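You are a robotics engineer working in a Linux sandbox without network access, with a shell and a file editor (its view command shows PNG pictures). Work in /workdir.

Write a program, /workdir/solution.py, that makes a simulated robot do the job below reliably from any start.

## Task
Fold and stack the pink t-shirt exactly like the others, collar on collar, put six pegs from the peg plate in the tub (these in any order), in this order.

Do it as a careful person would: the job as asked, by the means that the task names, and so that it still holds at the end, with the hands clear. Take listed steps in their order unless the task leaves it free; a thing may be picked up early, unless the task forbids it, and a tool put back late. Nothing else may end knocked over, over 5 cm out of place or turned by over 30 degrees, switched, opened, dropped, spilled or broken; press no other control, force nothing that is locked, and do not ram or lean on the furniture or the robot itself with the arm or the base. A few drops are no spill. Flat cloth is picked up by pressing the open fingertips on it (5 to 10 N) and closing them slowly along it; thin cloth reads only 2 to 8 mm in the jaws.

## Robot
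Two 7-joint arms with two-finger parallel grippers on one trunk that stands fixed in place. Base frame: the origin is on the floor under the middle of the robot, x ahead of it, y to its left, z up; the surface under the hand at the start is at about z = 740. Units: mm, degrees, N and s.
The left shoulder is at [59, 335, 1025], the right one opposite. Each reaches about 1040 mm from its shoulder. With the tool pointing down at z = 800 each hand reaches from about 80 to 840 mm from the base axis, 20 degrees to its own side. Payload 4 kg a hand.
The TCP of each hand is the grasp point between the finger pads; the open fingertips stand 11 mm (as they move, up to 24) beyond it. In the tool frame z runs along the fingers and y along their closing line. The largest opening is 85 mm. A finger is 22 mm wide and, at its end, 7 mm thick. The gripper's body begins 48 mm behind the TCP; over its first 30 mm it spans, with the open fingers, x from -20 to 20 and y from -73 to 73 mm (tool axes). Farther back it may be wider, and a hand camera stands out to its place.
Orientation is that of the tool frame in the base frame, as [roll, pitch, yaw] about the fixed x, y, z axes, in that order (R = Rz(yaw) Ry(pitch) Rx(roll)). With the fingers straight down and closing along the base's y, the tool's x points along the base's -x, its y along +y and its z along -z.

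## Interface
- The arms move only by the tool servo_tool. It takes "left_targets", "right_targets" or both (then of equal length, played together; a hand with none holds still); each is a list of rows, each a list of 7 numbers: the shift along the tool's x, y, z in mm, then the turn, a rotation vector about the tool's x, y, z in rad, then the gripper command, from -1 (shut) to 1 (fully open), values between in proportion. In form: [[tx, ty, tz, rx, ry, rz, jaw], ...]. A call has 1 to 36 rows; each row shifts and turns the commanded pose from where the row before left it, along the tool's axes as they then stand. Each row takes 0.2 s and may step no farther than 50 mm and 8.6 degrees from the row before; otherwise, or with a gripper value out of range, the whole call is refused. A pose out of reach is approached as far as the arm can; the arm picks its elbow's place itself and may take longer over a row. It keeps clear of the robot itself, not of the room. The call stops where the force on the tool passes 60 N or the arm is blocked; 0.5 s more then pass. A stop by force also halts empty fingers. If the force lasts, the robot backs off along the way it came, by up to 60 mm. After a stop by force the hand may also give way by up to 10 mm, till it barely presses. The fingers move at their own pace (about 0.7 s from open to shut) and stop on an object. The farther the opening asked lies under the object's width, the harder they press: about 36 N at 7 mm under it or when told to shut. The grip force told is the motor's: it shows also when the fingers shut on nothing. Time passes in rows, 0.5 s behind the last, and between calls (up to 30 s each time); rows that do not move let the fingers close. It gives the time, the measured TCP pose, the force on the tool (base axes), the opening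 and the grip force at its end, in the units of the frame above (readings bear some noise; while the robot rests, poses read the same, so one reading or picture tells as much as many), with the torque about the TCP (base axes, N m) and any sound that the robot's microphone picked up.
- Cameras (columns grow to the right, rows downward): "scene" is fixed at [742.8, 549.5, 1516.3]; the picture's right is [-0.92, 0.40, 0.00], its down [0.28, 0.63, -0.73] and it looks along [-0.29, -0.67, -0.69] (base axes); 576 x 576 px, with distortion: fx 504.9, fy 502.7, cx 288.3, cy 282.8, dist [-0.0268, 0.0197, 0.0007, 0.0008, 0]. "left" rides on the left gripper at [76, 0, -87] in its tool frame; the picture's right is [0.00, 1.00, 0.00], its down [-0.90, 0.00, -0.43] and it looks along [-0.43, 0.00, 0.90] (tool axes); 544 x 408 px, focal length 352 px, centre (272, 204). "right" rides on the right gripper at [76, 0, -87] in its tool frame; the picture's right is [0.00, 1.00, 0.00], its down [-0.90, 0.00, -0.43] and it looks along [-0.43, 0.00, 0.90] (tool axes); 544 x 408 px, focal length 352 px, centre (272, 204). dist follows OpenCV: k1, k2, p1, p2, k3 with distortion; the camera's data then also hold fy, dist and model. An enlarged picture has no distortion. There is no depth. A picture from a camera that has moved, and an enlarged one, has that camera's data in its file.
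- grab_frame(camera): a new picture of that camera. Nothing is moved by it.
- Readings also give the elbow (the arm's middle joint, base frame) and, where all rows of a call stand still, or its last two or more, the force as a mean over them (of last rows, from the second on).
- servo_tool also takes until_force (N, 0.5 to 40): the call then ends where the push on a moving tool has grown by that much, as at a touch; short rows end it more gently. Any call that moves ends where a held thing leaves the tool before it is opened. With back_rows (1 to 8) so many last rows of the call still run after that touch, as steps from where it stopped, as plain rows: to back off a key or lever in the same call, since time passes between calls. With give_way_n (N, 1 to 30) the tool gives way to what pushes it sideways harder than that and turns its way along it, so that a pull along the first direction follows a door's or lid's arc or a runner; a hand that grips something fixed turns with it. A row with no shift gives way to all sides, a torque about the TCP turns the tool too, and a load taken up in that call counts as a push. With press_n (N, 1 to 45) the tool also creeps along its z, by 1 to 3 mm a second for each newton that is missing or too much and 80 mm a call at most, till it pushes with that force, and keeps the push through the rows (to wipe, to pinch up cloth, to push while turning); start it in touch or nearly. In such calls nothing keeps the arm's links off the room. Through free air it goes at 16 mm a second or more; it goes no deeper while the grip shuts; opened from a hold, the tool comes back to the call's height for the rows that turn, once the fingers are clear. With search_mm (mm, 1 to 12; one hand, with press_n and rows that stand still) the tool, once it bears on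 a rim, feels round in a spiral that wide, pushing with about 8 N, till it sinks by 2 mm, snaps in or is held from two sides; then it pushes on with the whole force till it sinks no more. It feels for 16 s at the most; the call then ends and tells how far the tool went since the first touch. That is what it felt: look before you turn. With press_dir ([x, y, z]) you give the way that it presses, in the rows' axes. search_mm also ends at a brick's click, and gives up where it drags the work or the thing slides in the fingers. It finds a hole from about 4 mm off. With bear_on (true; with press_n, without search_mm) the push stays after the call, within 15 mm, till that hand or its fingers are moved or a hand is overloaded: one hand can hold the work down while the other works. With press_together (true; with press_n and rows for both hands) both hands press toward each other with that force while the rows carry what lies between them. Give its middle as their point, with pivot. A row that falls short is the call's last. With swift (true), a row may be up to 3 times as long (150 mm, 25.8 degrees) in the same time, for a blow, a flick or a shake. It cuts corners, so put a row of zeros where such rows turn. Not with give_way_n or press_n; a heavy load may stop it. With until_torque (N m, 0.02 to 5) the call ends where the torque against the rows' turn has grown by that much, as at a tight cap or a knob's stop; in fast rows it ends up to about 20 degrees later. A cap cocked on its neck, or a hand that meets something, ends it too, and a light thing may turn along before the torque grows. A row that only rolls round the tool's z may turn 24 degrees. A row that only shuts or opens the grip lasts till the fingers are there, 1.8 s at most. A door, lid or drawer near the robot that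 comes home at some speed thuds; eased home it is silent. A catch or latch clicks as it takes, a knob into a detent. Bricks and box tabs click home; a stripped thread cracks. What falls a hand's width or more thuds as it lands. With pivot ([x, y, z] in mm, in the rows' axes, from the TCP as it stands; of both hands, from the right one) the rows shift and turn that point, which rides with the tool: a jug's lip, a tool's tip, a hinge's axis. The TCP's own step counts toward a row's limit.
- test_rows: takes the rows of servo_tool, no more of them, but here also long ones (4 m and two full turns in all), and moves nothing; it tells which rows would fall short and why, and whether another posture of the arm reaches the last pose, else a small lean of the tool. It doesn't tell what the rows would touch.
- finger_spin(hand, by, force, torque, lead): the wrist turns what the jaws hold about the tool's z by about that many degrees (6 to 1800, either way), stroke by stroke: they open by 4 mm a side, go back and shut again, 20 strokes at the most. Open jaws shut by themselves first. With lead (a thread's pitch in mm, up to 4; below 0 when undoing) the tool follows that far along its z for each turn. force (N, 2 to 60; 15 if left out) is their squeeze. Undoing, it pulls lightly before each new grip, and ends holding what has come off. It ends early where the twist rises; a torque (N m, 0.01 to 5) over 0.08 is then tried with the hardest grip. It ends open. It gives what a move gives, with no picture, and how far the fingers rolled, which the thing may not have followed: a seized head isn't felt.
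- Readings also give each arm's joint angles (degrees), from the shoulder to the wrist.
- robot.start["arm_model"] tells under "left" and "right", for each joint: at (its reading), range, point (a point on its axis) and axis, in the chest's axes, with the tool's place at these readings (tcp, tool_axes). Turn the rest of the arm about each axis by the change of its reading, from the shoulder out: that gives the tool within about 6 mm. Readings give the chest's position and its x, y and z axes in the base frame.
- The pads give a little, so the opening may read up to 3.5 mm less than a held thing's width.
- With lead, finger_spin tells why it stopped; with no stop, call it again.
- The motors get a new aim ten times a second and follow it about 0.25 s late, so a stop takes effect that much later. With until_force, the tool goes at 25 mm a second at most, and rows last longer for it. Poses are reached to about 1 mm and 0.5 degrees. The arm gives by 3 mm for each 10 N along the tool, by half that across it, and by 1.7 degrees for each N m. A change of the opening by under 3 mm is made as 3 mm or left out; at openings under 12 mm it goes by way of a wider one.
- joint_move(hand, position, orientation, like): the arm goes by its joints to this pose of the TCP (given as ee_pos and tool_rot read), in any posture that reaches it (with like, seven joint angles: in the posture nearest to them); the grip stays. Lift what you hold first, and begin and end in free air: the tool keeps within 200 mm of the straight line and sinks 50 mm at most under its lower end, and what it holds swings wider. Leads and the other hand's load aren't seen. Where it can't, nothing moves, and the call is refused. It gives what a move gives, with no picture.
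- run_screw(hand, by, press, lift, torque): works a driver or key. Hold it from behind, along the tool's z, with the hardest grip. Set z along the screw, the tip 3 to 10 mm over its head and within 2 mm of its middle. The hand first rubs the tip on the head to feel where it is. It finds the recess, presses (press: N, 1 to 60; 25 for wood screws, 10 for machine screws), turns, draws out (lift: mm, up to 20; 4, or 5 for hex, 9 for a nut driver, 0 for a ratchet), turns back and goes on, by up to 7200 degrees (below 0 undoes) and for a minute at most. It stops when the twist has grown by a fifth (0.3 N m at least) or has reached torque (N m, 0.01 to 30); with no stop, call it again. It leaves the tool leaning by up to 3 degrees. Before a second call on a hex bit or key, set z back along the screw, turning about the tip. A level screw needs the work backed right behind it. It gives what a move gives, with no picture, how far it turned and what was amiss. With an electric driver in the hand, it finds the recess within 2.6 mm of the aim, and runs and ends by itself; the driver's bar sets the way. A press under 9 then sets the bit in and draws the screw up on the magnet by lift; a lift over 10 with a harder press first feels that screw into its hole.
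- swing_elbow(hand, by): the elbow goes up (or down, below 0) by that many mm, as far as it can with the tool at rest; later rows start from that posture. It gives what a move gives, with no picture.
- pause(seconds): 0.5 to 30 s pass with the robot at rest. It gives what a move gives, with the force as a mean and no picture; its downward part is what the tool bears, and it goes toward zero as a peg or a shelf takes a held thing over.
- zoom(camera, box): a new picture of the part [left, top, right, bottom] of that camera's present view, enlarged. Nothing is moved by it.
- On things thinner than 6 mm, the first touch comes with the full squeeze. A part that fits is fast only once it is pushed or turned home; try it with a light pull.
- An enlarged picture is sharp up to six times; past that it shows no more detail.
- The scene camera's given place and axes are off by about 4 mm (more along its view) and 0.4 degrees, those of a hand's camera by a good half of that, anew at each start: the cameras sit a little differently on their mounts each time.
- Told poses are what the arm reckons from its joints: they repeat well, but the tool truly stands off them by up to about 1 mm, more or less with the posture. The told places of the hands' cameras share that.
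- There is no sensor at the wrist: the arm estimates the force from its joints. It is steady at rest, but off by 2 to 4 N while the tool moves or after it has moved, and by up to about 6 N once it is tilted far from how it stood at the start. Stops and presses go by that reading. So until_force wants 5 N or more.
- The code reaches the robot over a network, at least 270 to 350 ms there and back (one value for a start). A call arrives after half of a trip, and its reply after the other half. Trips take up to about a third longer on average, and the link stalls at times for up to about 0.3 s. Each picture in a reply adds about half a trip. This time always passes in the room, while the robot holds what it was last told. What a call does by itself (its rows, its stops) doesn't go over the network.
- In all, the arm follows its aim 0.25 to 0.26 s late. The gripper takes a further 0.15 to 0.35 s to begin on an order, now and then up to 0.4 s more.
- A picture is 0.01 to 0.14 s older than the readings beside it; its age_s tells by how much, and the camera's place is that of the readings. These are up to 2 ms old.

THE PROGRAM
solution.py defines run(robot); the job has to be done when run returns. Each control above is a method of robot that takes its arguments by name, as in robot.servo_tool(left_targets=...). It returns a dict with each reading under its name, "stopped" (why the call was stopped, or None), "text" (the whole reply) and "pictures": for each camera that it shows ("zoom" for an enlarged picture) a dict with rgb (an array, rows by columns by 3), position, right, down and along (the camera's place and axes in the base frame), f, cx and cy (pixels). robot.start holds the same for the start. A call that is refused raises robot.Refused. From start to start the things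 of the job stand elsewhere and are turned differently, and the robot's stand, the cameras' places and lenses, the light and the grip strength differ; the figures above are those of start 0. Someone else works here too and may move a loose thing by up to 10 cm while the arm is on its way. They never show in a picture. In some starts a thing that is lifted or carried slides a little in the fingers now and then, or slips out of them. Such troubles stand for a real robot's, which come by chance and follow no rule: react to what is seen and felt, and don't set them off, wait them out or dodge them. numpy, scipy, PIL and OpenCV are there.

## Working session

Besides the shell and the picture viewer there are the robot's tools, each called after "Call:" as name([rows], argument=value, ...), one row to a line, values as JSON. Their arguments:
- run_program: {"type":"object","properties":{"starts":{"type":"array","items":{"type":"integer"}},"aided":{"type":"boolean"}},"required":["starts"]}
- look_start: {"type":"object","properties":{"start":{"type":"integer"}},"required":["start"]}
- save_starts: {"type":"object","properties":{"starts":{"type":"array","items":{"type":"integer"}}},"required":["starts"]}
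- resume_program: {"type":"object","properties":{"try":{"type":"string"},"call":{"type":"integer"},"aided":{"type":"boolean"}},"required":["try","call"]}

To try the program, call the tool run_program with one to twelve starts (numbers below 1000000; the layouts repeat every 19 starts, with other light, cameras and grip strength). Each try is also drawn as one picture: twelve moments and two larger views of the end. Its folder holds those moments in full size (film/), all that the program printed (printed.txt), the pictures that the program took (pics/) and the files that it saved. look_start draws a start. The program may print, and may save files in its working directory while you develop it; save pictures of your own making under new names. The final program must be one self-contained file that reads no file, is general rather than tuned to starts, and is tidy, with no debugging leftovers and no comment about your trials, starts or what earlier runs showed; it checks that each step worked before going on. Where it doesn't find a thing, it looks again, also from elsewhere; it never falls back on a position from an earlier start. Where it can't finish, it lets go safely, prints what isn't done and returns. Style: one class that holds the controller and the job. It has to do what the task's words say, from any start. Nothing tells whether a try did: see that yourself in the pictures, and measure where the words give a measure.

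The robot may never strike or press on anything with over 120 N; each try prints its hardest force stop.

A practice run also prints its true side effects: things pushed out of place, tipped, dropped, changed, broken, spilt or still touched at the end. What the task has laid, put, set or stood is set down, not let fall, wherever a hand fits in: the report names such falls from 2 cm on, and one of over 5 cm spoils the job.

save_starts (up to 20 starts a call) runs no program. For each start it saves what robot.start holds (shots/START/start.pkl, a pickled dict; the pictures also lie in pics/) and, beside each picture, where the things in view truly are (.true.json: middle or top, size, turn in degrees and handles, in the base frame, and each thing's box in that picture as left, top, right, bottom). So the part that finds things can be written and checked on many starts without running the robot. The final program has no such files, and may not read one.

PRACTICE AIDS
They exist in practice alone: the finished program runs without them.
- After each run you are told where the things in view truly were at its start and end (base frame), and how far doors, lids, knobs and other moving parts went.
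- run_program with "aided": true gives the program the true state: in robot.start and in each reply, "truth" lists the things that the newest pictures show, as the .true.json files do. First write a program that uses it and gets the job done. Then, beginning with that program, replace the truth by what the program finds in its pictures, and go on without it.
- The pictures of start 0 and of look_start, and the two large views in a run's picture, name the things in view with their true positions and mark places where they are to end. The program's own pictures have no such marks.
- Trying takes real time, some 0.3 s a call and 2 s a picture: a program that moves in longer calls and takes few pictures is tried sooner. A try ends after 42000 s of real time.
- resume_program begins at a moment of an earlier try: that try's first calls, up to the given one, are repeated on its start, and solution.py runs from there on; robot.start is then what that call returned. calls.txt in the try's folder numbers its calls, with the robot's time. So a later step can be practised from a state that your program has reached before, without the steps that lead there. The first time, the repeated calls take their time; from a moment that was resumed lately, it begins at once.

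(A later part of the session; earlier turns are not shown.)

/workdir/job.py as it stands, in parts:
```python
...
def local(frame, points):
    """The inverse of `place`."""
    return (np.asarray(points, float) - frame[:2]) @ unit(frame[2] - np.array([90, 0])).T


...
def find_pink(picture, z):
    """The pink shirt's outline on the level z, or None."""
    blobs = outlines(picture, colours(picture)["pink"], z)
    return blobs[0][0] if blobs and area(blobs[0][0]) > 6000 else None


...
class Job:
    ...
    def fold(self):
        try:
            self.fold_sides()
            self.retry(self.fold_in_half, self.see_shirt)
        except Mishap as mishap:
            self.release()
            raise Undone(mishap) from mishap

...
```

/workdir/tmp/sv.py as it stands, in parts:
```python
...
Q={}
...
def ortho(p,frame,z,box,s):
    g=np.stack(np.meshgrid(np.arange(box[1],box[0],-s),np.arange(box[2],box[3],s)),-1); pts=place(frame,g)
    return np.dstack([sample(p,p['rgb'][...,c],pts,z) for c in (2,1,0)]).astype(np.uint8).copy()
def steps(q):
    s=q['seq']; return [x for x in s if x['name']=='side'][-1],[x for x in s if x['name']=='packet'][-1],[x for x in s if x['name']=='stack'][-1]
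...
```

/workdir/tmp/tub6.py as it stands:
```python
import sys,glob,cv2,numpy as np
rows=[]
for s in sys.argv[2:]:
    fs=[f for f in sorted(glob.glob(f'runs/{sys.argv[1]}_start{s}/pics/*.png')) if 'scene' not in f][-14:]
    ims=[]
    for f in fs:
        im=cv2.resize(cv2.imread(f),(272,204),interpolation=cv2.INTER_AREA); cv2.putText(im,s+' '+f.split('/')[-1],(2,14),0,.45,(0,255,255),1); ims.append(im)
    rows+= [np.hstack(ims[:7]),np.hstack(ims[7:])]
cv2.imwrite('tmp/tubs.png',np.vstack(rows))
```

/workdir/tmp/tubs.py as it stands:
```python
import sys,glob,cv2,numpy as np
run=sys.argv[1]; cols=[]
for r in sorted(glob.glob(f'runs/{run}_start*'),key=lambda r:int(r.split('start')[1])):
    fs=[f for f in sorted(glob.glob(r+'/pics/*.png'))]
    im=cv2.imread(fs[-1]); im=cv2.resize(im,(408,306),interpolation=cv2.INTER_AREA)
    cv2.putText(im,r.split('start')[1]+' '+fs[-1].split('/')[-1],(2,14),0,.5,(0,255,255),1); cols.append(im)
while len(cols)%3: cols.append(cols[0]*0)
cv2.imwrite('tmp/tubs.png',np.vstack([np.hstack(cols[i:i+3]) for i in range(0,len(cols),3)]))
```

```bash
cd /workdir; cmp solution.py tmp/final_v9.py && cmp solution.py runs/062_start3990/solution.py && echo "solution = v9 = file that ran"; for r in runs/062_start*; do echo "$r $(ls $r/pics | grep -c png) pics: $(cat $r/printed.txt)"; done; cat tmp/fin2.py; (N=400 timeout 550 python3 tmp/fin2.py 062)
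```

```text
solution = v9 = file that ran
runs/062_start3990 40 pics: 
runs/062_start3991 39 pics: 
runs/062_start3994 58 pics: 
runs/062_start3996 44 pics: 
runs/062_start3999 44 pics: 
runs/062_start4000 41 pics: 
runs/062_start4001 44 pics: 
runs/062_start4004 46 pics: 
runs/062_start4006 40 pics: 
runs/062_start4008 38 pics: 
runs/062_start4013 38 pics: 
runs/062_start4016 38 pics: 
# fin2.py RUN [starts]: judge runs of the final file from pics/
import sys,glob,os; sys.path.insert(0,'/workdir')
from mm import *
from vis import loadpic
import job as J
run=sys.argv[1]; cols=[]; N=int(os.environ.get('N',300))
for r in sorted(glob.glob(f'runs/{run}_start*'),key=lambda r:int(r.split('start')[1])):
    s=r.split('start')[1]
    if sys.argv[2:] and s not in sys.argv[2:]: continue
    piles=[]; stacks=[]; flat=[]
    for f in sorted(glob.glob(r+'/pics/*.json')):
        if 'scene' in f or '/000_' in f or 'true' in f: continue
        p=loadpic(f[:-5]); p={k:(np.array(v) if isinstance(v,list) else v) for k,v in p.items()}
        fr,whole=J.find_pile(p)
        if fr is not None and whole:
            t=J.find_tray(p,fr)
            if t is not None and p['position'][2]<1330: piles.append((fr,t,f)); stacks=[]
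            continue
        ring=J.find_pink(p,J.PILE_TOP+18)
        if ring is not None and piles:
            c,w,l,a=J.box(ring)
            for turn in (piles[0][1][2],):
                t=J.find_tray(p,np.r_[c,turn])
                if t is not None and J.norm(t[:2]-c)<60 and abs(J.wrap(t[2]-turn))<40 and p['position'][2]<1400: stacks.append((p,t,ring,f)); break
    if not stacks: print(s,'no stack'); continue
    fr,t0,_=piles[-1]; p,t,ring,f=stacks[-1]
    pile=np.r_[J.place(t,J.local(t0,fr[:2])),fr[2]+t[2]-t0[2]]
    o=J.local(pile,ring); b=np.array([-o.min(0),o.max(0)])-(J.PILE_WIDTH/2,J.PILE_LENGTH/2)
    home=piles[0][1]
    print(s,f[-14:-5],'beyond sides',b[:,0].round(),'fold/collar',b[:,1].round(),'size',np.ptp(o,axis=0).round(),'turn',round(J.wrap(J.box(ring)[3]-pile[2],90)),'tray off',np.r_[t[:2]-home[:2],J.wrap(t[2]-home[2])].round(),'pile in tray',J.local(piles[0][1],piles[0][0][:2]).round(),J.local(t0,fr[:2]).round())
    im=fortho(p,pile+[0,0,180],-160,160,-160,160,.5,804); cv2.rectangle(im,(131,91),(509,549),(0,255,0),1); im=cv2.resize(im,(N,N),interpolation=cv2.INTER_AREA)
    cv2.putText(im,s,(2,14),0,.5,(0,255,255),1); cols.append(im)
P=int(os.environ.get('PER',4))
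while len(cols)%P and len(cols)>P: cols.append(cols[0]*0)
cv2.imwrite('tmp/v.png',np.vstack([np.hstack(cols[i:i+P]) for i in range(0,len(cols),P)]))
3990 172_right beyond sides [ 5. -1.] fold/collar [ 16. -11.] size [194. 233.] turn 0 tray off [10. -2. -1.] pile in tray [ 4. -9.] [ 4. -8.]
3991 170_right beyond sides [0. 1.] fold/collar [ 3. 10.] size [191. 241.] turn 0 tray off [-1.  4. -0.] pile in tray [ 5. -6.] [ 4. -5.]
3994 355_right beyond sides [8. 1.] fold/collar [ 2. 11.] size [198. 242.] turn 5 tray off [-4. -5.  0.] pile in tray [ 4. -4.] [ 5. -5.]
3996 210_right beyond sides [7. 7.] fold/collar [10. -6.] size [203. 234.] turn -3 tray off [-2.  5. -2.] pile in tray [ 5. -7.] [ 4. -8.]
3999 192_right beyond sides [ 4. -3.] fold/collar [11. -2.] size [190. 238.] turn 3 tray off [ 3. -2. -0.] pile in tray [ 4. -6.] [ 4. -6.]
4000 189_right beyond sides [5. 2.] fold/collar [ 7. 17.] size [195. 253.] turn -1 tray off [-1.  2.  1.] pile in tray [ 3. -6.] [ 7. -6.]
4001 213_right beyond sides [12.  4.] fold/collar [9. 5.] size [205. 244.] turn 3 tray off [3. 3. 0.] pile in tray [ 4. -6.] [ 4. -5.]
4004 187_right beyond sides [ 7. -6.] fold/collar [ 9. 13.] size [190. 250.] turn 0 tray off [-3. -8. -1.] pile in tray [ 5. -6.] [ 4. -7.]
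4006 169_right beyond sides [11.  4.] fold/collar [13. -4.] size [204. 238.] turn 4 tray off [ 4. -2. -1.] pile in tray [ 3. -7.] [ 4. -6.]
4008 162_right beyond sides [2. 4.] fold/collar [11.  4.] size [195. 243.] turn -2 tray off [-1.  3. -0.] pile in tray [ 6. -5.] [ 4. -6.]
4013 169_right beyond sides [-0.  0.] fold/collar [15.  1.] size [189. 246.] turn -3 tray off [ 4. -4. -1.] pile in tray [ 4. -7.] [ 5. -6.]
4016 164_right beyond sides [ 2. -1.] fold/collar [13. -7.] size [190. 234.] turn 2 tray off [ 4. -6. -0.] pile in tray [  4. -10.] [ 6. -7.]
```

View /workdir/tmp/v.png

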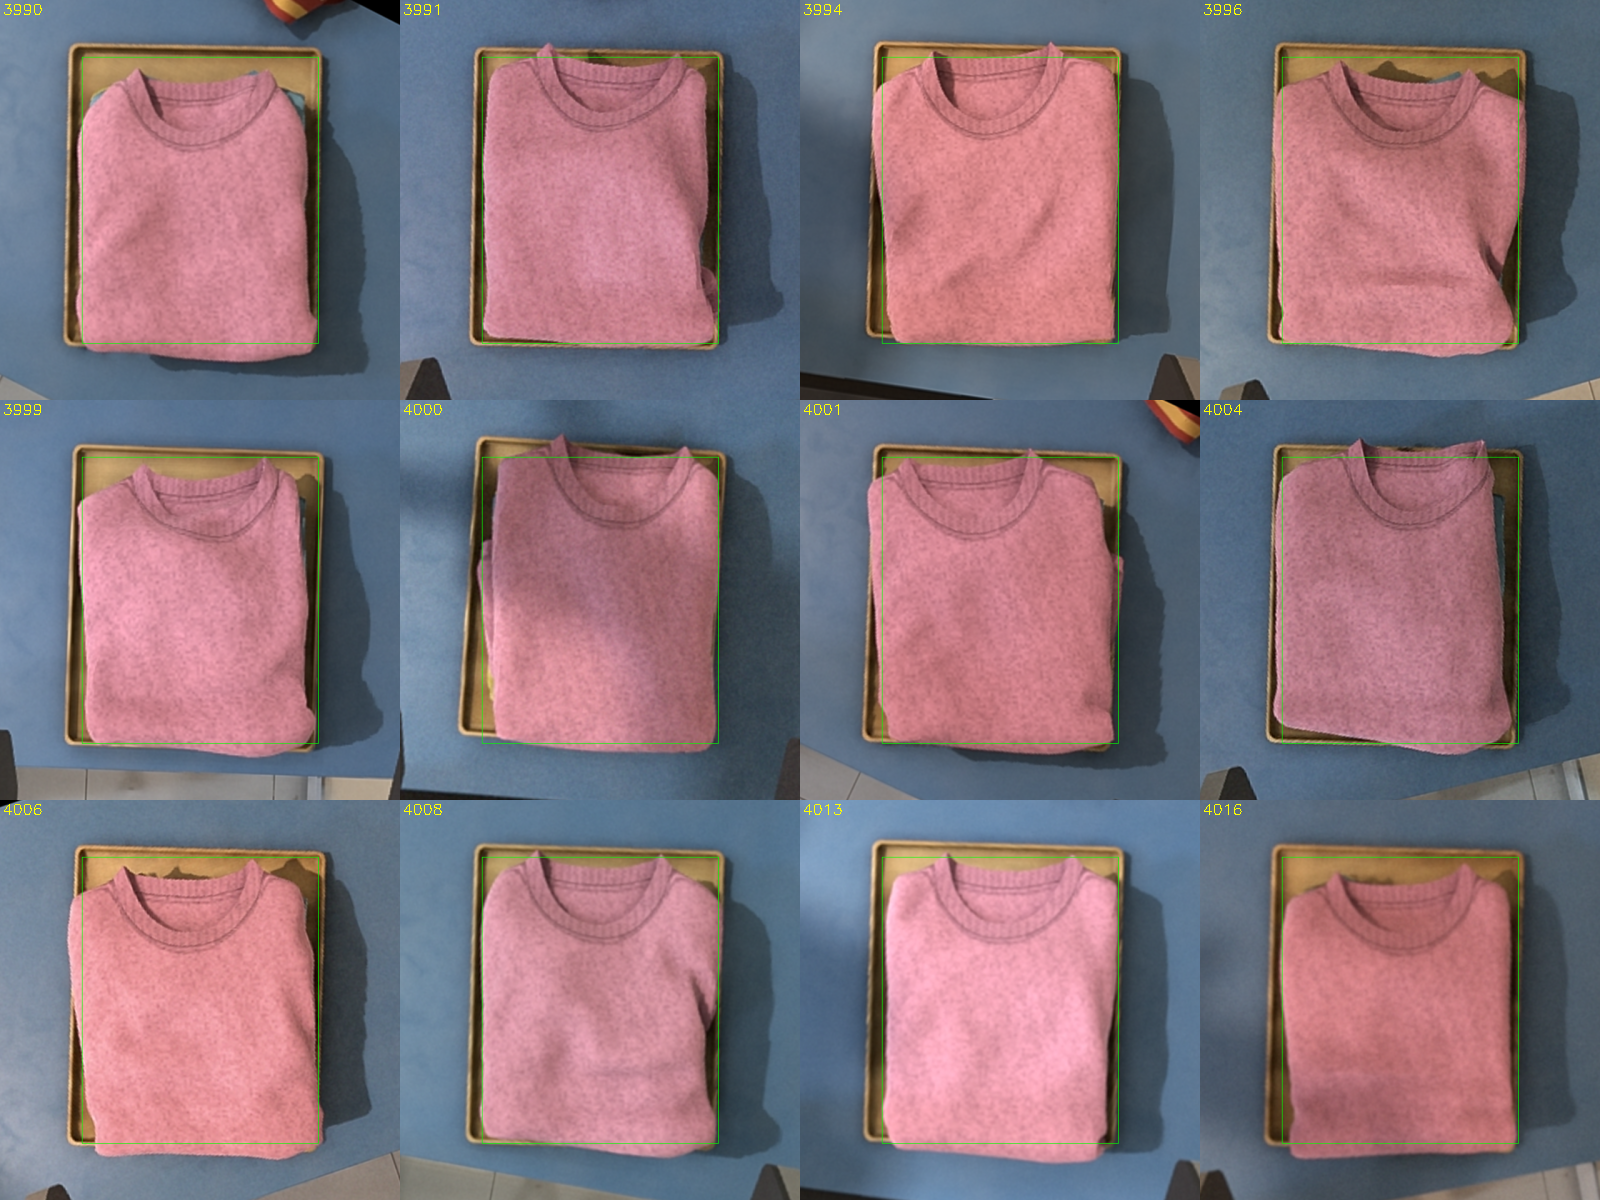

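```bash
cd /workdir; timeout 560 python3 tmp/seq7.py 062 && python3 tmp/step.py 062; python3 tmp/tubs.py 062
```

```text
3990 ['flat', 'side', 'side', 'side', 'side', 'packet', 'packet', 'stack', 'stack']
3991 ['flat', 'side', 'side', 'side', 'side', 'packet', 'packet', 'stack', 'stack']
3994 ['flat', 'side', 'side', 'side', 'side', 'packet', 'packet', 'stack', 'stack']
3996 ['flat', 'side', 'side', 'side', 'side', 'packet', 'packet', 'stack', 'stack', 'stack', 'stack']
3999 ['flat', 'side', 'side', 'side', 'side', 'packet', 'packet', 'stack', 'stack']
4000 ['flat', 'side', 'side', 'side', 'side', 'packet', 'packet', 'stack', 'stack']
4001 ['flat', 'side', 'side', 'side', 'side', 'packet', 'packet', 'stack', 'stack', 'stack', 'stack']
4004 ['flat', 'side', 'side', 'side', 'side', 'packet', 'packet', 'stack', 'stack']
4006 ['flat', 'side', 'side', 'side', 'side', 'packet', 'packet', 'stack', 'stack']
4008 ['flat', 'side', 'side', 'side', 'side', 'packet', 'packet', 'stack', 'stack']
4013 ['flat', 'side', 'side', 'side', 'side', 'packet', 'packet', 'stack', 'stack']
4016 ['flat', 'side', 'side', 'side', 'side', 'packet', 'packet', 'stack', 'stack']
062_3990    shoulder  91  90 mid  91  92 hem  70  83 | stack shoulders 184 fold 191 step  4  7 tab  7 collar  -2
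062_3991    shoulder  97  82 mid  94  83 hem  73  75 | stack shoulders 176 fold 186 step 14 13 tab 13 collar   8
062_3994    shoulder  81  97 mid  85  97 hem  69  91 | stack shoulders 195 fold 180 step  2  3 tab  4 collar  -7
062_3996    shoulder  94  87 mid  85  92 hem  70  80 | stack shoulders 202 fold 185 step  7  7 tab  7 collar  -0
062_3999    shoulder  83  98 mid  76 101 hem  55  91 | stack shoulders 178 fold 181 step  6  6 tab  6 collar   3
062_4000    shoulder  83  91 mid  87  87 hem  74  76 | stack shoulders 180 fold 177 step 10  9 tab  9 collar  17
062_4001    shoulder  92  89 mid  95  87 hem  73  84 | stack shoulders 188 fold 185 step 14 15 tab 15 collar -24
062_4004    shoulder  80 102 mid  80 101 hem  61  94 | stack shoulders 174 fold 189 step  4  4 tab  4 collar  10
062_4006    shoulder  84  93 mid  97  93 hem  70  90 | stack shoulders 191 fold 187 step  5  5 tab  5 collar  -7
062_4008    shoulder  87  93 mid  91  90 hem  75  81 | stack shoulders 193 fold 186 step  5  6 tab  6 collar  -2
062_4013    shoulder  89  93 mid  86  91 hem  68  83 | stack shoulders 186 fold 179 step  3  3 tab  3 collar   6
062_4016    shoulder  82  91 mid  84  95 hem  68  88 | stack shoulders 183 fold 176 step  3  5 tab  5 collar  -1
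[ 87.  92.  88.  92.  69.  85. 186. 183.   6.   7.   7.   0.]
[ 5.  5.  6.  5.  5.  6.  8.  5.  4.  3.  3. 10.]
blue shirt: shoulders, fold [175. 167.] 36
```

```bash
cd /workdir; cat > tmp/close62.py <<'E'
import sys; sys.path.insert(0,'/workdir/tmp')
from sv import *
cols=[]
for n in sys.argv[1:]:
    q=Q['062_'+n]; c=steps(q)[2]; S=.33
    fr=np.r_[c['pile'][:2],c['pile'][2]+180]
    im=ortho(c['pic'],fr,804,(-125,125,-145,145),S)
    for u in range(-120,121,10):
        x=int((125-u)/S); cv2.line(im,(x,0),(x,14 if u%50 else 26),(255,255,255),1)
        cv2.line(im,(x,300),(x,308),(0,0,0),1); cv2.line(im,(x,660),(x,668),(0,0,0),1)
    cv2.line(im,(int(125/S),0),(int(125/S),260),(0,255,0),1)
    cv2.putText(im,n,(4,50),0,.8,(0,255,255),2); cols.append(im)
    f=local(c['pile'],c['ring']); print(n,'size',np.ptp(f,axis=0).round(1))
cv2.imwrite('tmp/v.png',np.vstack([np.hstack(cols[:2]),np.hstack(cols[2:])]))
E
python3 tmp/close62.py 4001 3991 4000 3996; cp tmp/tubs.png tmp/tubs_last.png; python3 tmp/tub6.py 062 3996 4001 4016; python3 - <<'E'
from PIL import Image, ImageDraw
import glob
fs=[f for f in sorted(glob.glob('runs/062_start3994/pics/*.png')) if 'scene' not in f and '/000_' not in f][5:44]
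W,H=272,204
im=Image.new('RGB',(W*7,H*6))
for i,f in enumerate(fs):
    p=Image.open(f).convert('RGB').resize((W,H)); ImageDraw.Draw(p).text((4,4),f.split('/')[-1][:3],fill='red'); im.paste(p,((i%7)*W,(i//7)*H))
im.save('tmp/v2.png')
E
```

```text
4001 size [205.1 243.6]
3991 size [190.6 241.5]
4000 size [195.2 253.2]
3996 size [202.5 233.6]
```

View /workdir/tmp/v.png

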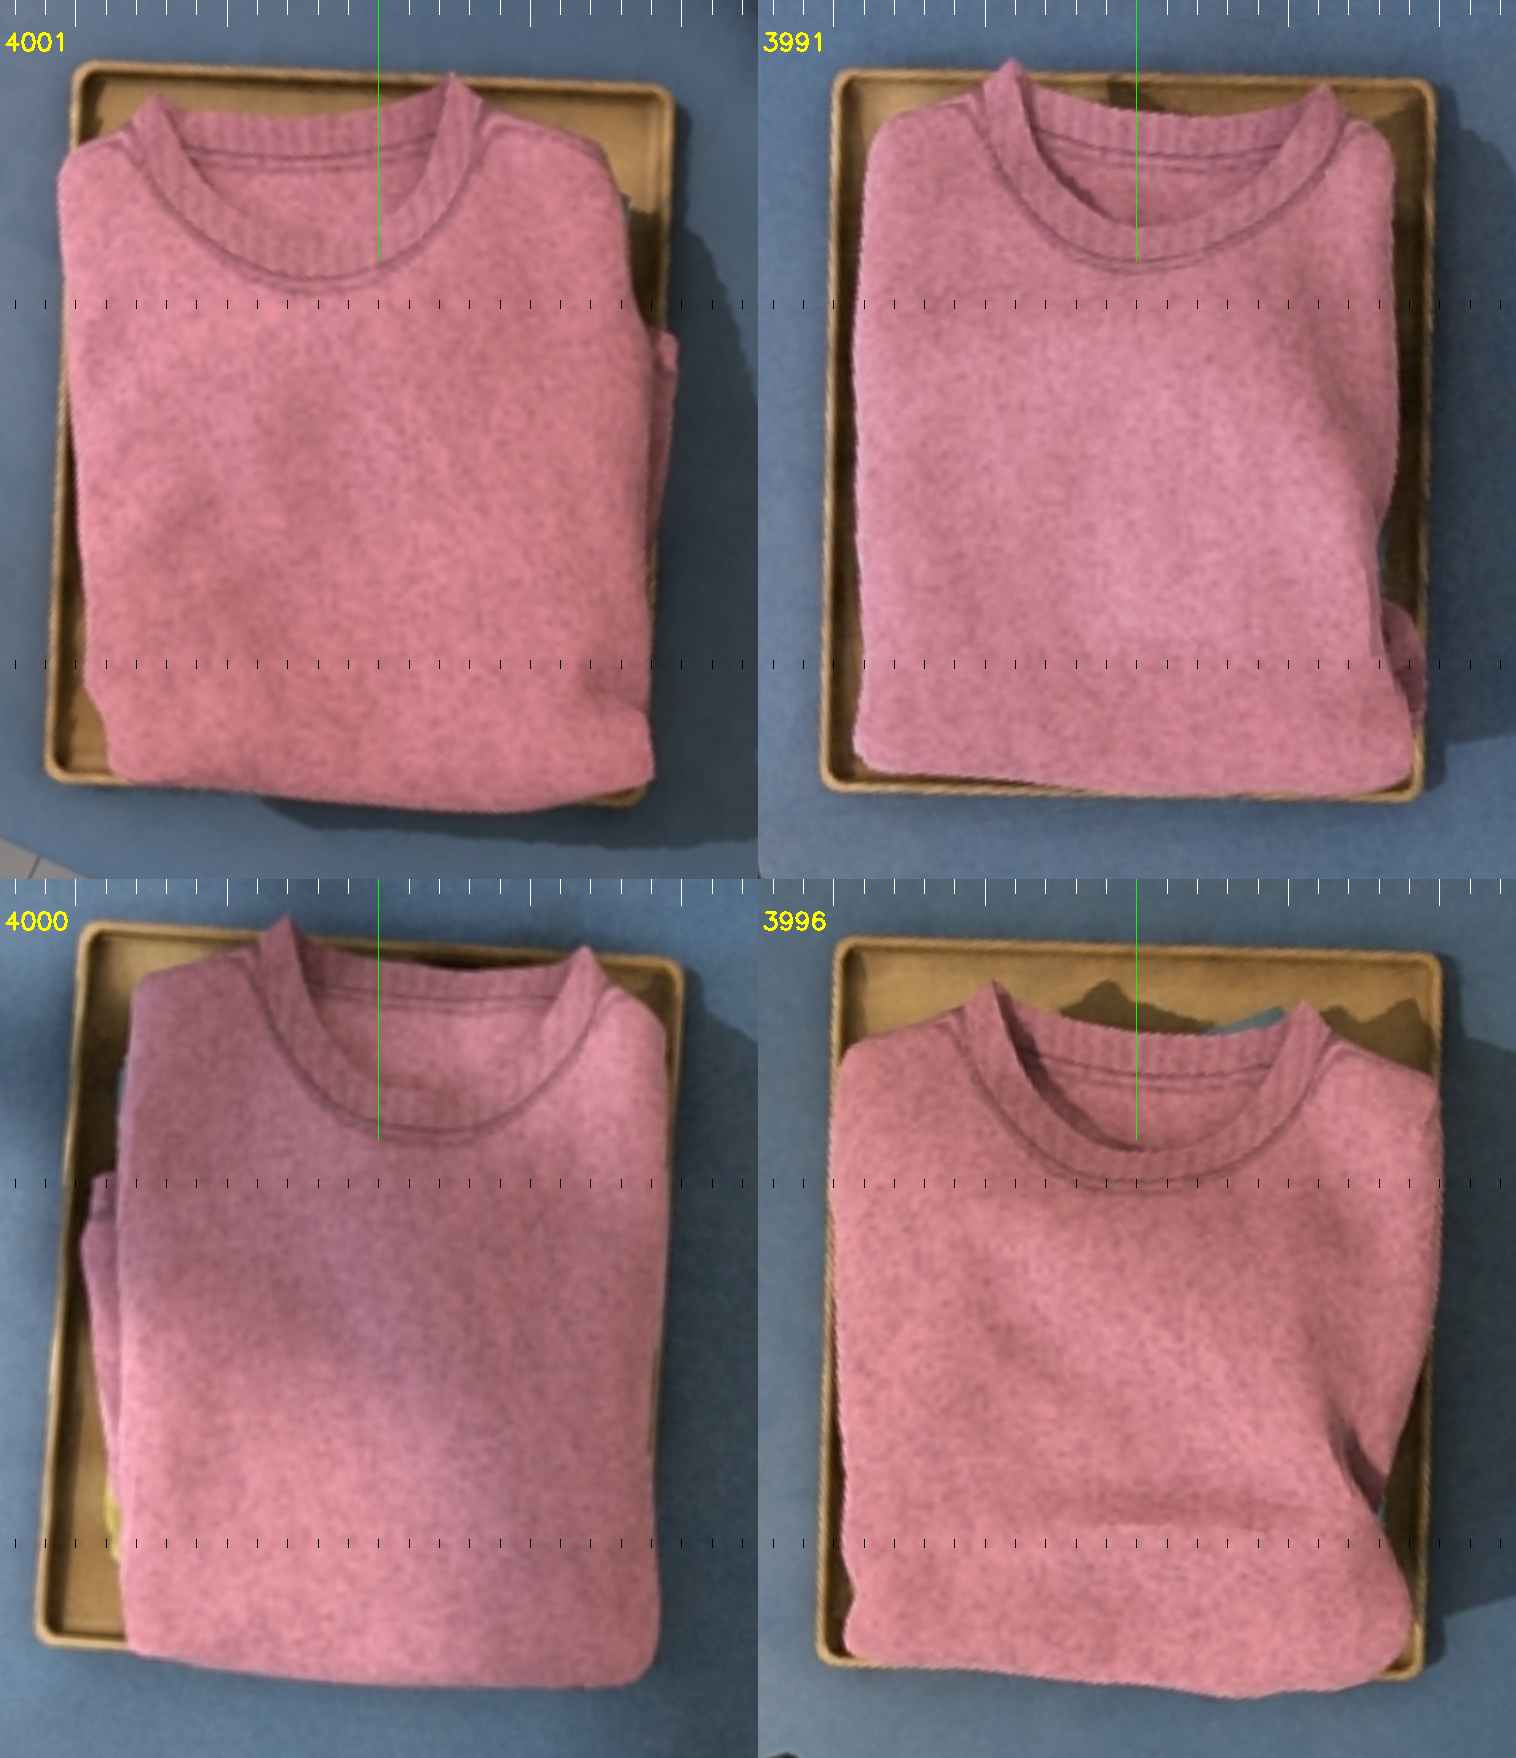

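View /workdir/tmp/tubs_last.png

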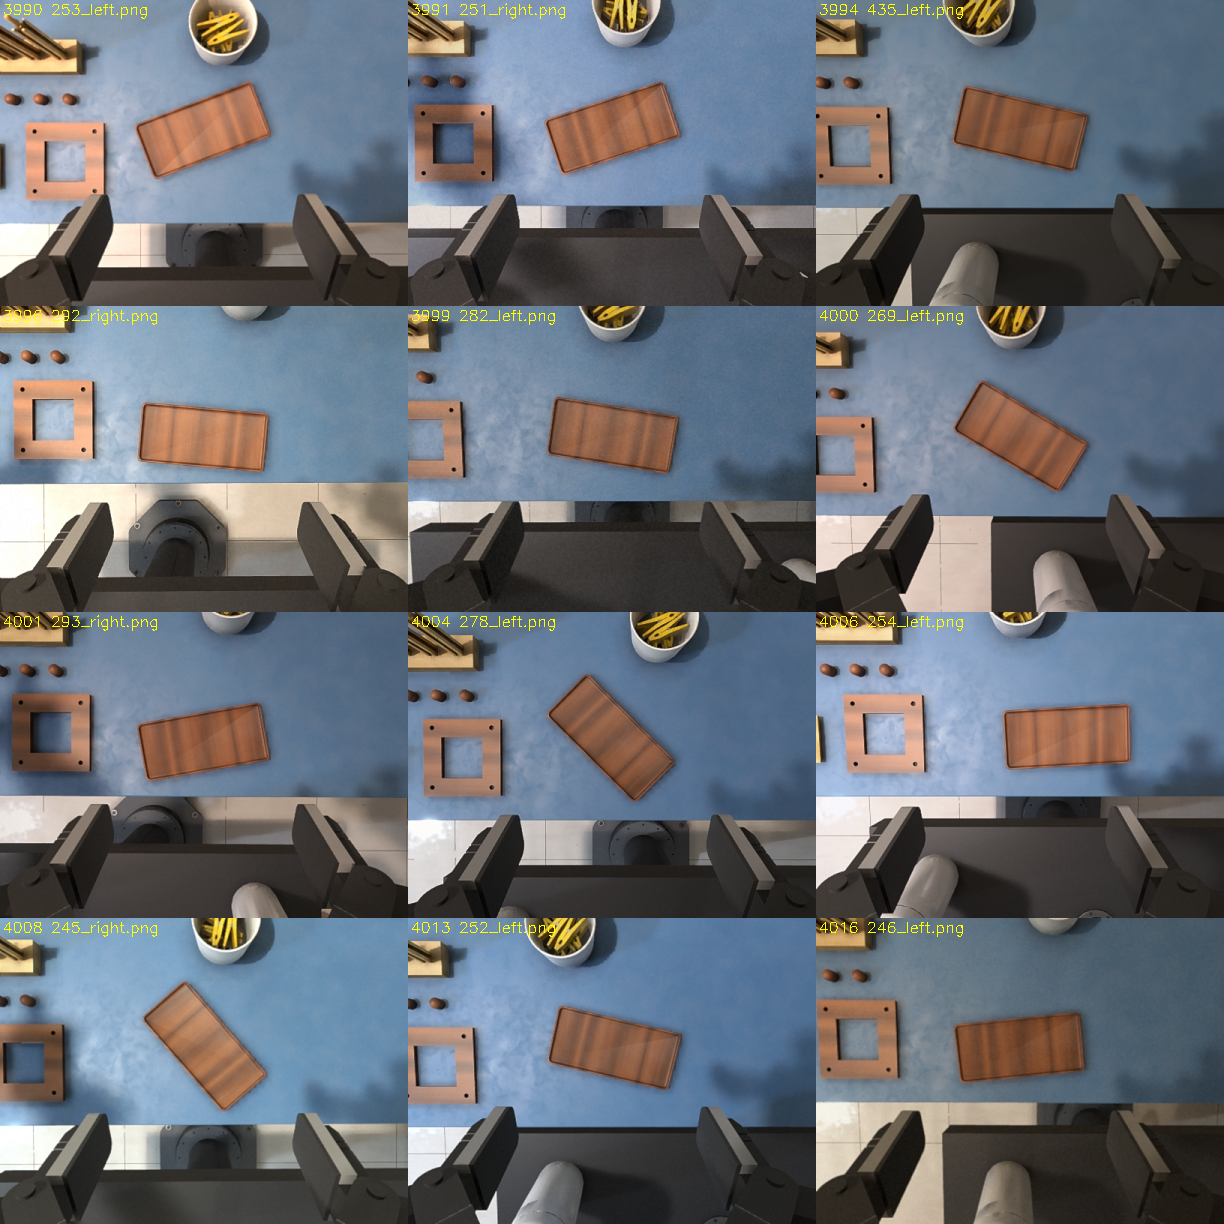

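View /workdir/tmp/tubs.png

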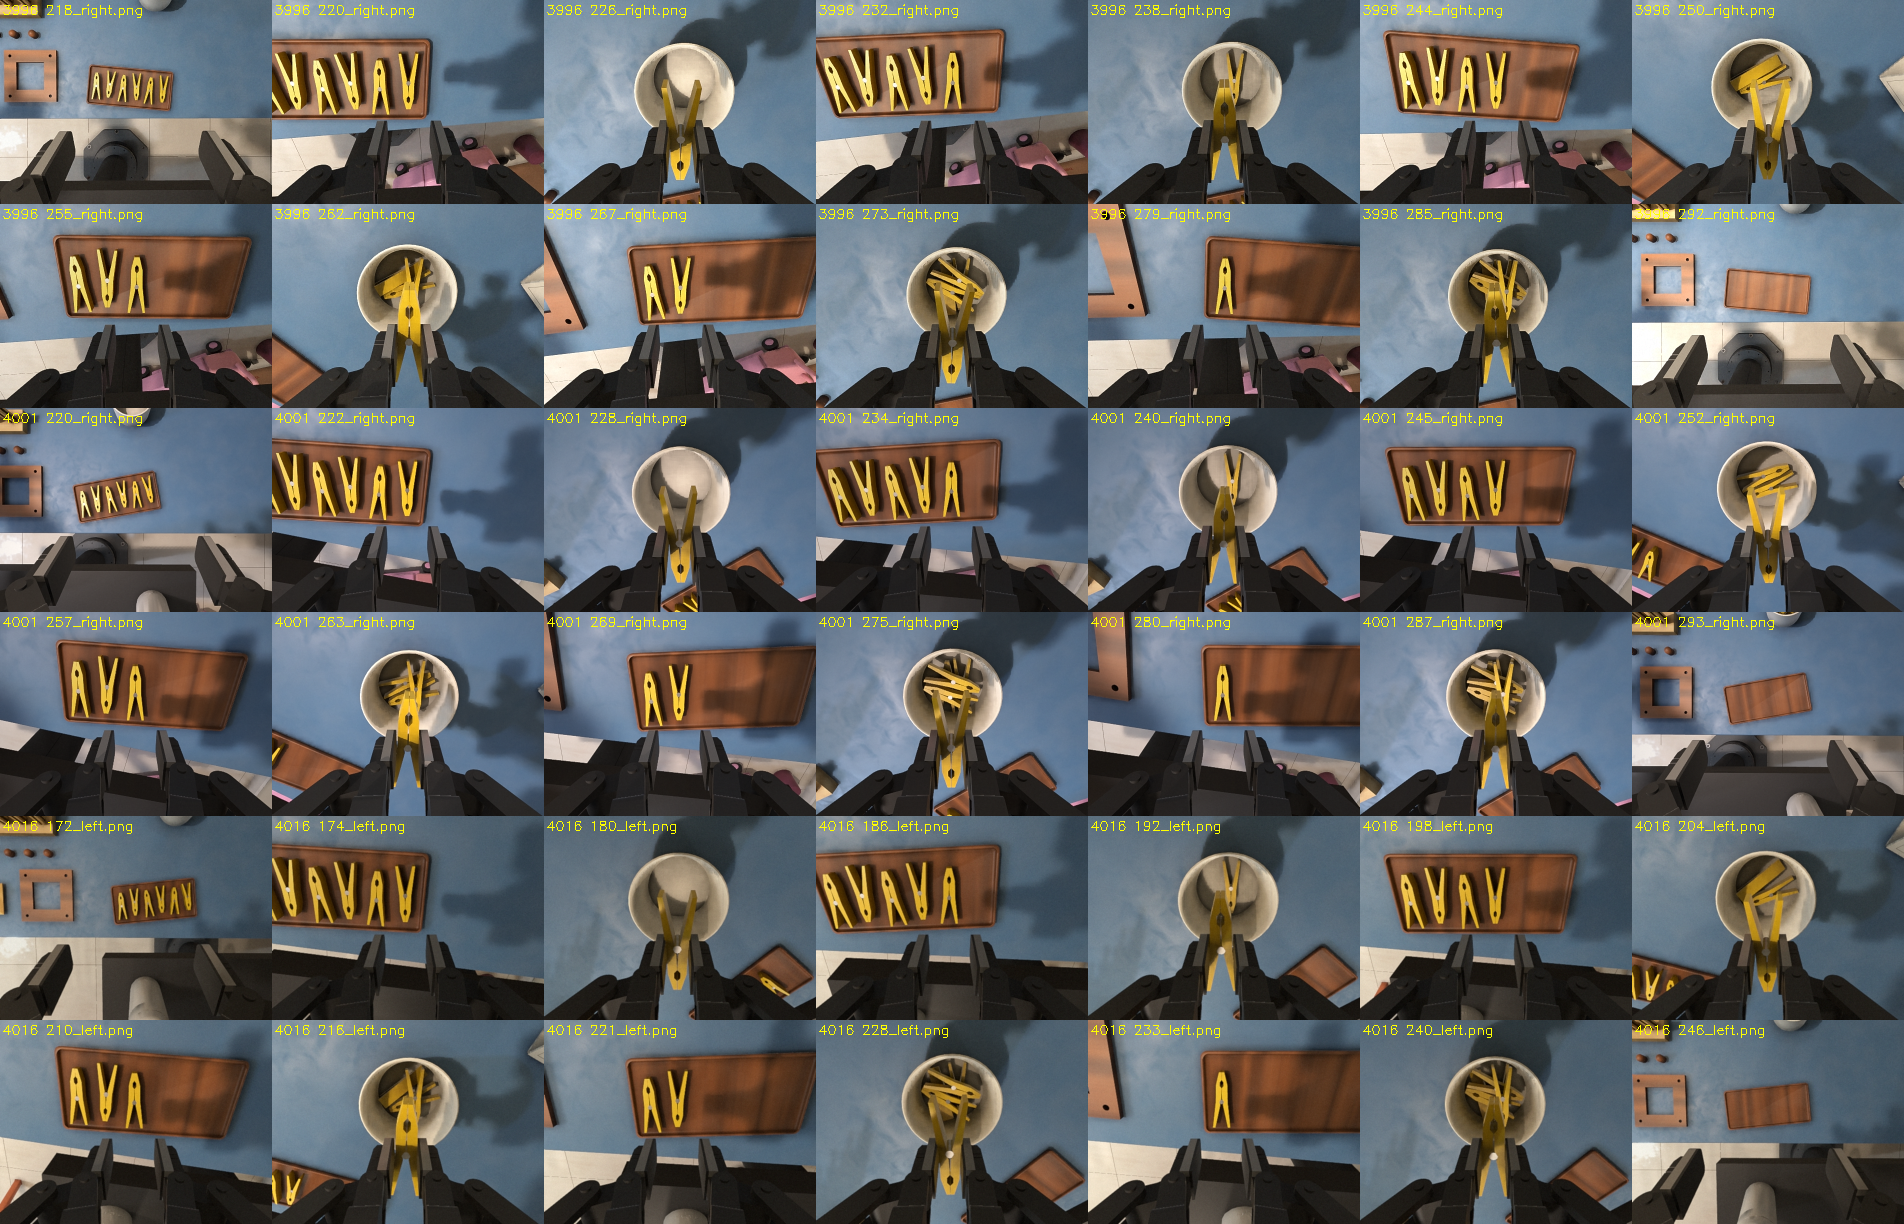

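View /workdir/tmp/v2.png

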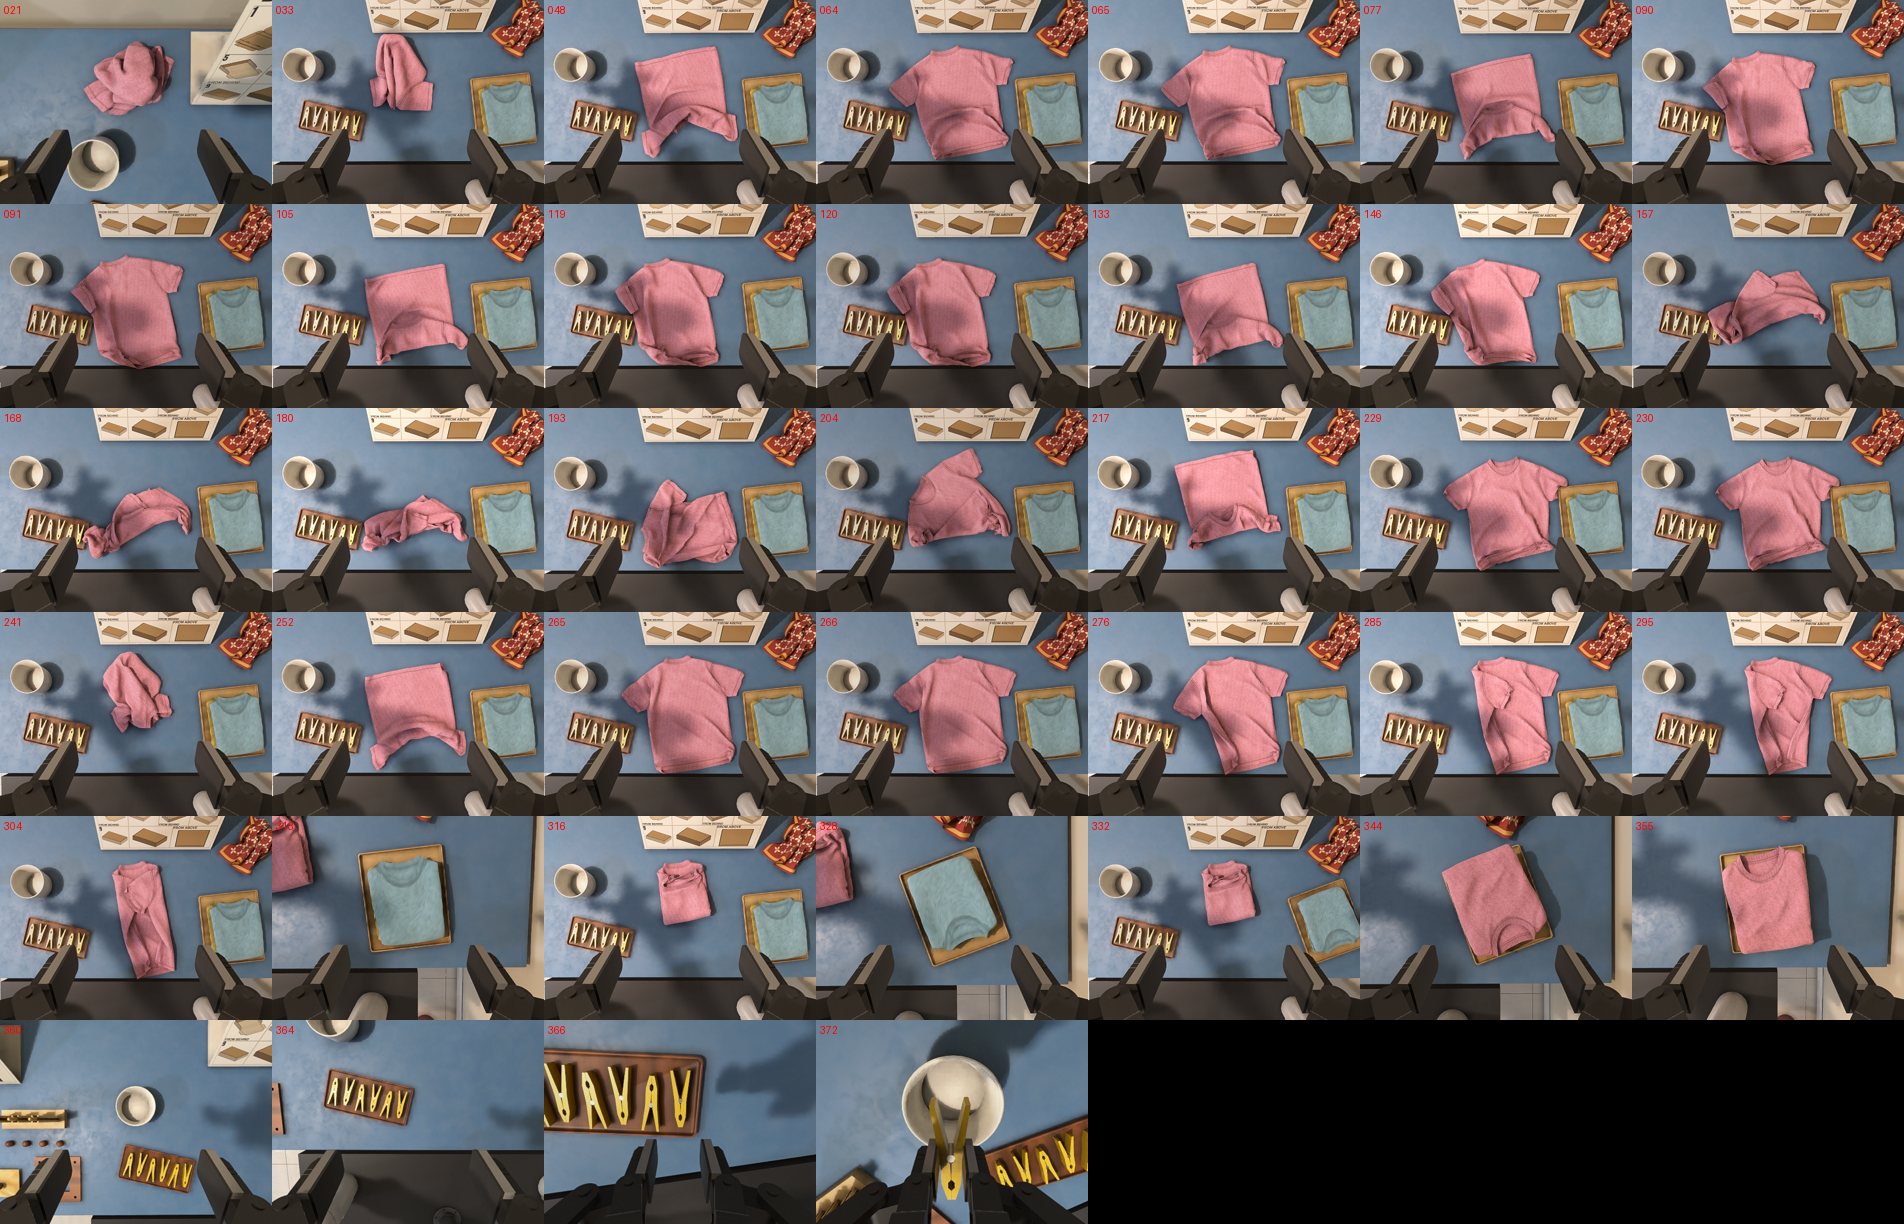

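```bash
cd /workdir; python3 - <<'E'
import json,glob
for st in (10,4,0):
    for f in glob.glob(f'shots/{st}/pics/*.true.json'):
        d=json.load(open(f)); d=d if isinstance(d,list) else d.get('things',d)
        for t in d:
            if 'folded' in t['name'] or 'tray' in t['name']: print(st,{k:v for k,v in t.items() if k!='box'})
        break
E
cat > tmp/len62.py <<'E'
import sys; sys.path.insert(0,'/workdir/tmp')
from sv import *
TOP={3990:(582,-698,787),3991:(543,-722,787),3994:(479,-420,787),3996:(673,-837,787),3999:(480,-661,787),4000:(485,-223,781),4001:(0,0,787),4004:(569,-690,783),4006:(508,-570,788),4008:(553,-627,787),4013:(476,-431,787),4016:(494,-416,787)}
for n,t in TOP.items():
    c=steps(Q[f'062_{n}'])[2]; p=c['pic']; P=c['pile']
    at=lambda z:local(P,find_pink(p,z))
    top=at(t[2]); fold=at(793); side=at(795)
    tv=local(P,np.array(t[:2],float)); seen=top[(np.abs(top[:,0]-tv[0])<6)&(top[:,1]>0),1]
    print(n,'cam',np.r_[local(P,p['position'][:2]),p['position'][2]].round(),'collar end %.0f fold %.0f length %.0f width %.0f'%(top[:,1].max()-114.5,-fold[:,1].min()-114.5,top[:,1].max()-fold[:,1].min(),np.ptp(side[:,0])),'| true top-edge middle',tv.round(),'seen v',seen.mean().round() if len(seen) else None)
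E
python3 tmp/len62.py
```

```text
10 {'name': 'folded blue t-shirt', 'centre': [364.0, -213.0, 775.0], 'size': [189.0, 229.0, 21.0], 'yaw': -89.0, 'tilt': 0, 'foot_top_z': [765.0, 786.0]}
3990 cam [ -22.  -36. 1224.] collar end -5 fold 18 length 242 width 198 | true top-edge middle [-3. 95.] seen v 98.0
3991 cam [  11.  -33. 1224.] collar end 16 fold 5 length 250 width 195 | true top-edge middle [ 11. 115.] seen v 113.0
3994 cam [  -4.   -2. 1224.] collar end 16 fold 5 length 250 width 202 | true top-edge middle [ -4. 125.] seen v 119.0
3996 cam [  15.  -31. 1223.] collar end 0 fold 13 length 242 width 207 | true top-edge middle [ 4. 97.] seen v 99.0
3999 cam [  -5.  -39. 1225.] collar end 4 fold 13 length 246 width 194 | true top-edge middle [  1. 100.] seen v 101.0
4000 cam [ 1.000e+00 -6.000e+00  1.226e+03] collar end 25 fold 10 length 264 width 199 | true top-edge middle [ 20. 120.] seen v 123.0
4001 cam [ -15.  -36. 1225.] collar end 12 fold 11 length 252 width 210 | true top-edge middle [-1014.   -45.] seen v None
4004 cam [  -0.  -34. 1225.] collar end 21 fold 11 length 261 width 194 | true top-edge middle [ 11. 127.] seen v 126.0
4006 cam [  10.  -38. 1222.] collar end 2 fold 15 length 246 width 208 | true top-edge middle [-10.  99.] seen v 101.0
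4008 cam [  -3.  -35. 1225.] collar end 10 fold 13 length 252 width 199 | true top-edge middle [  1. 111.] seen v 111.0
4013 cam [  -6.   -7. 1222.] collar end 7 fold 19 length 254 width 193 | true top-edge middle [  4. 107.] seen v 107.0
4016 cam [   2.  -38. 1226.] collar end -1 fold 15 length 243 width 195 | true top-edge middle [-0. 93.] seen v 96.0
```

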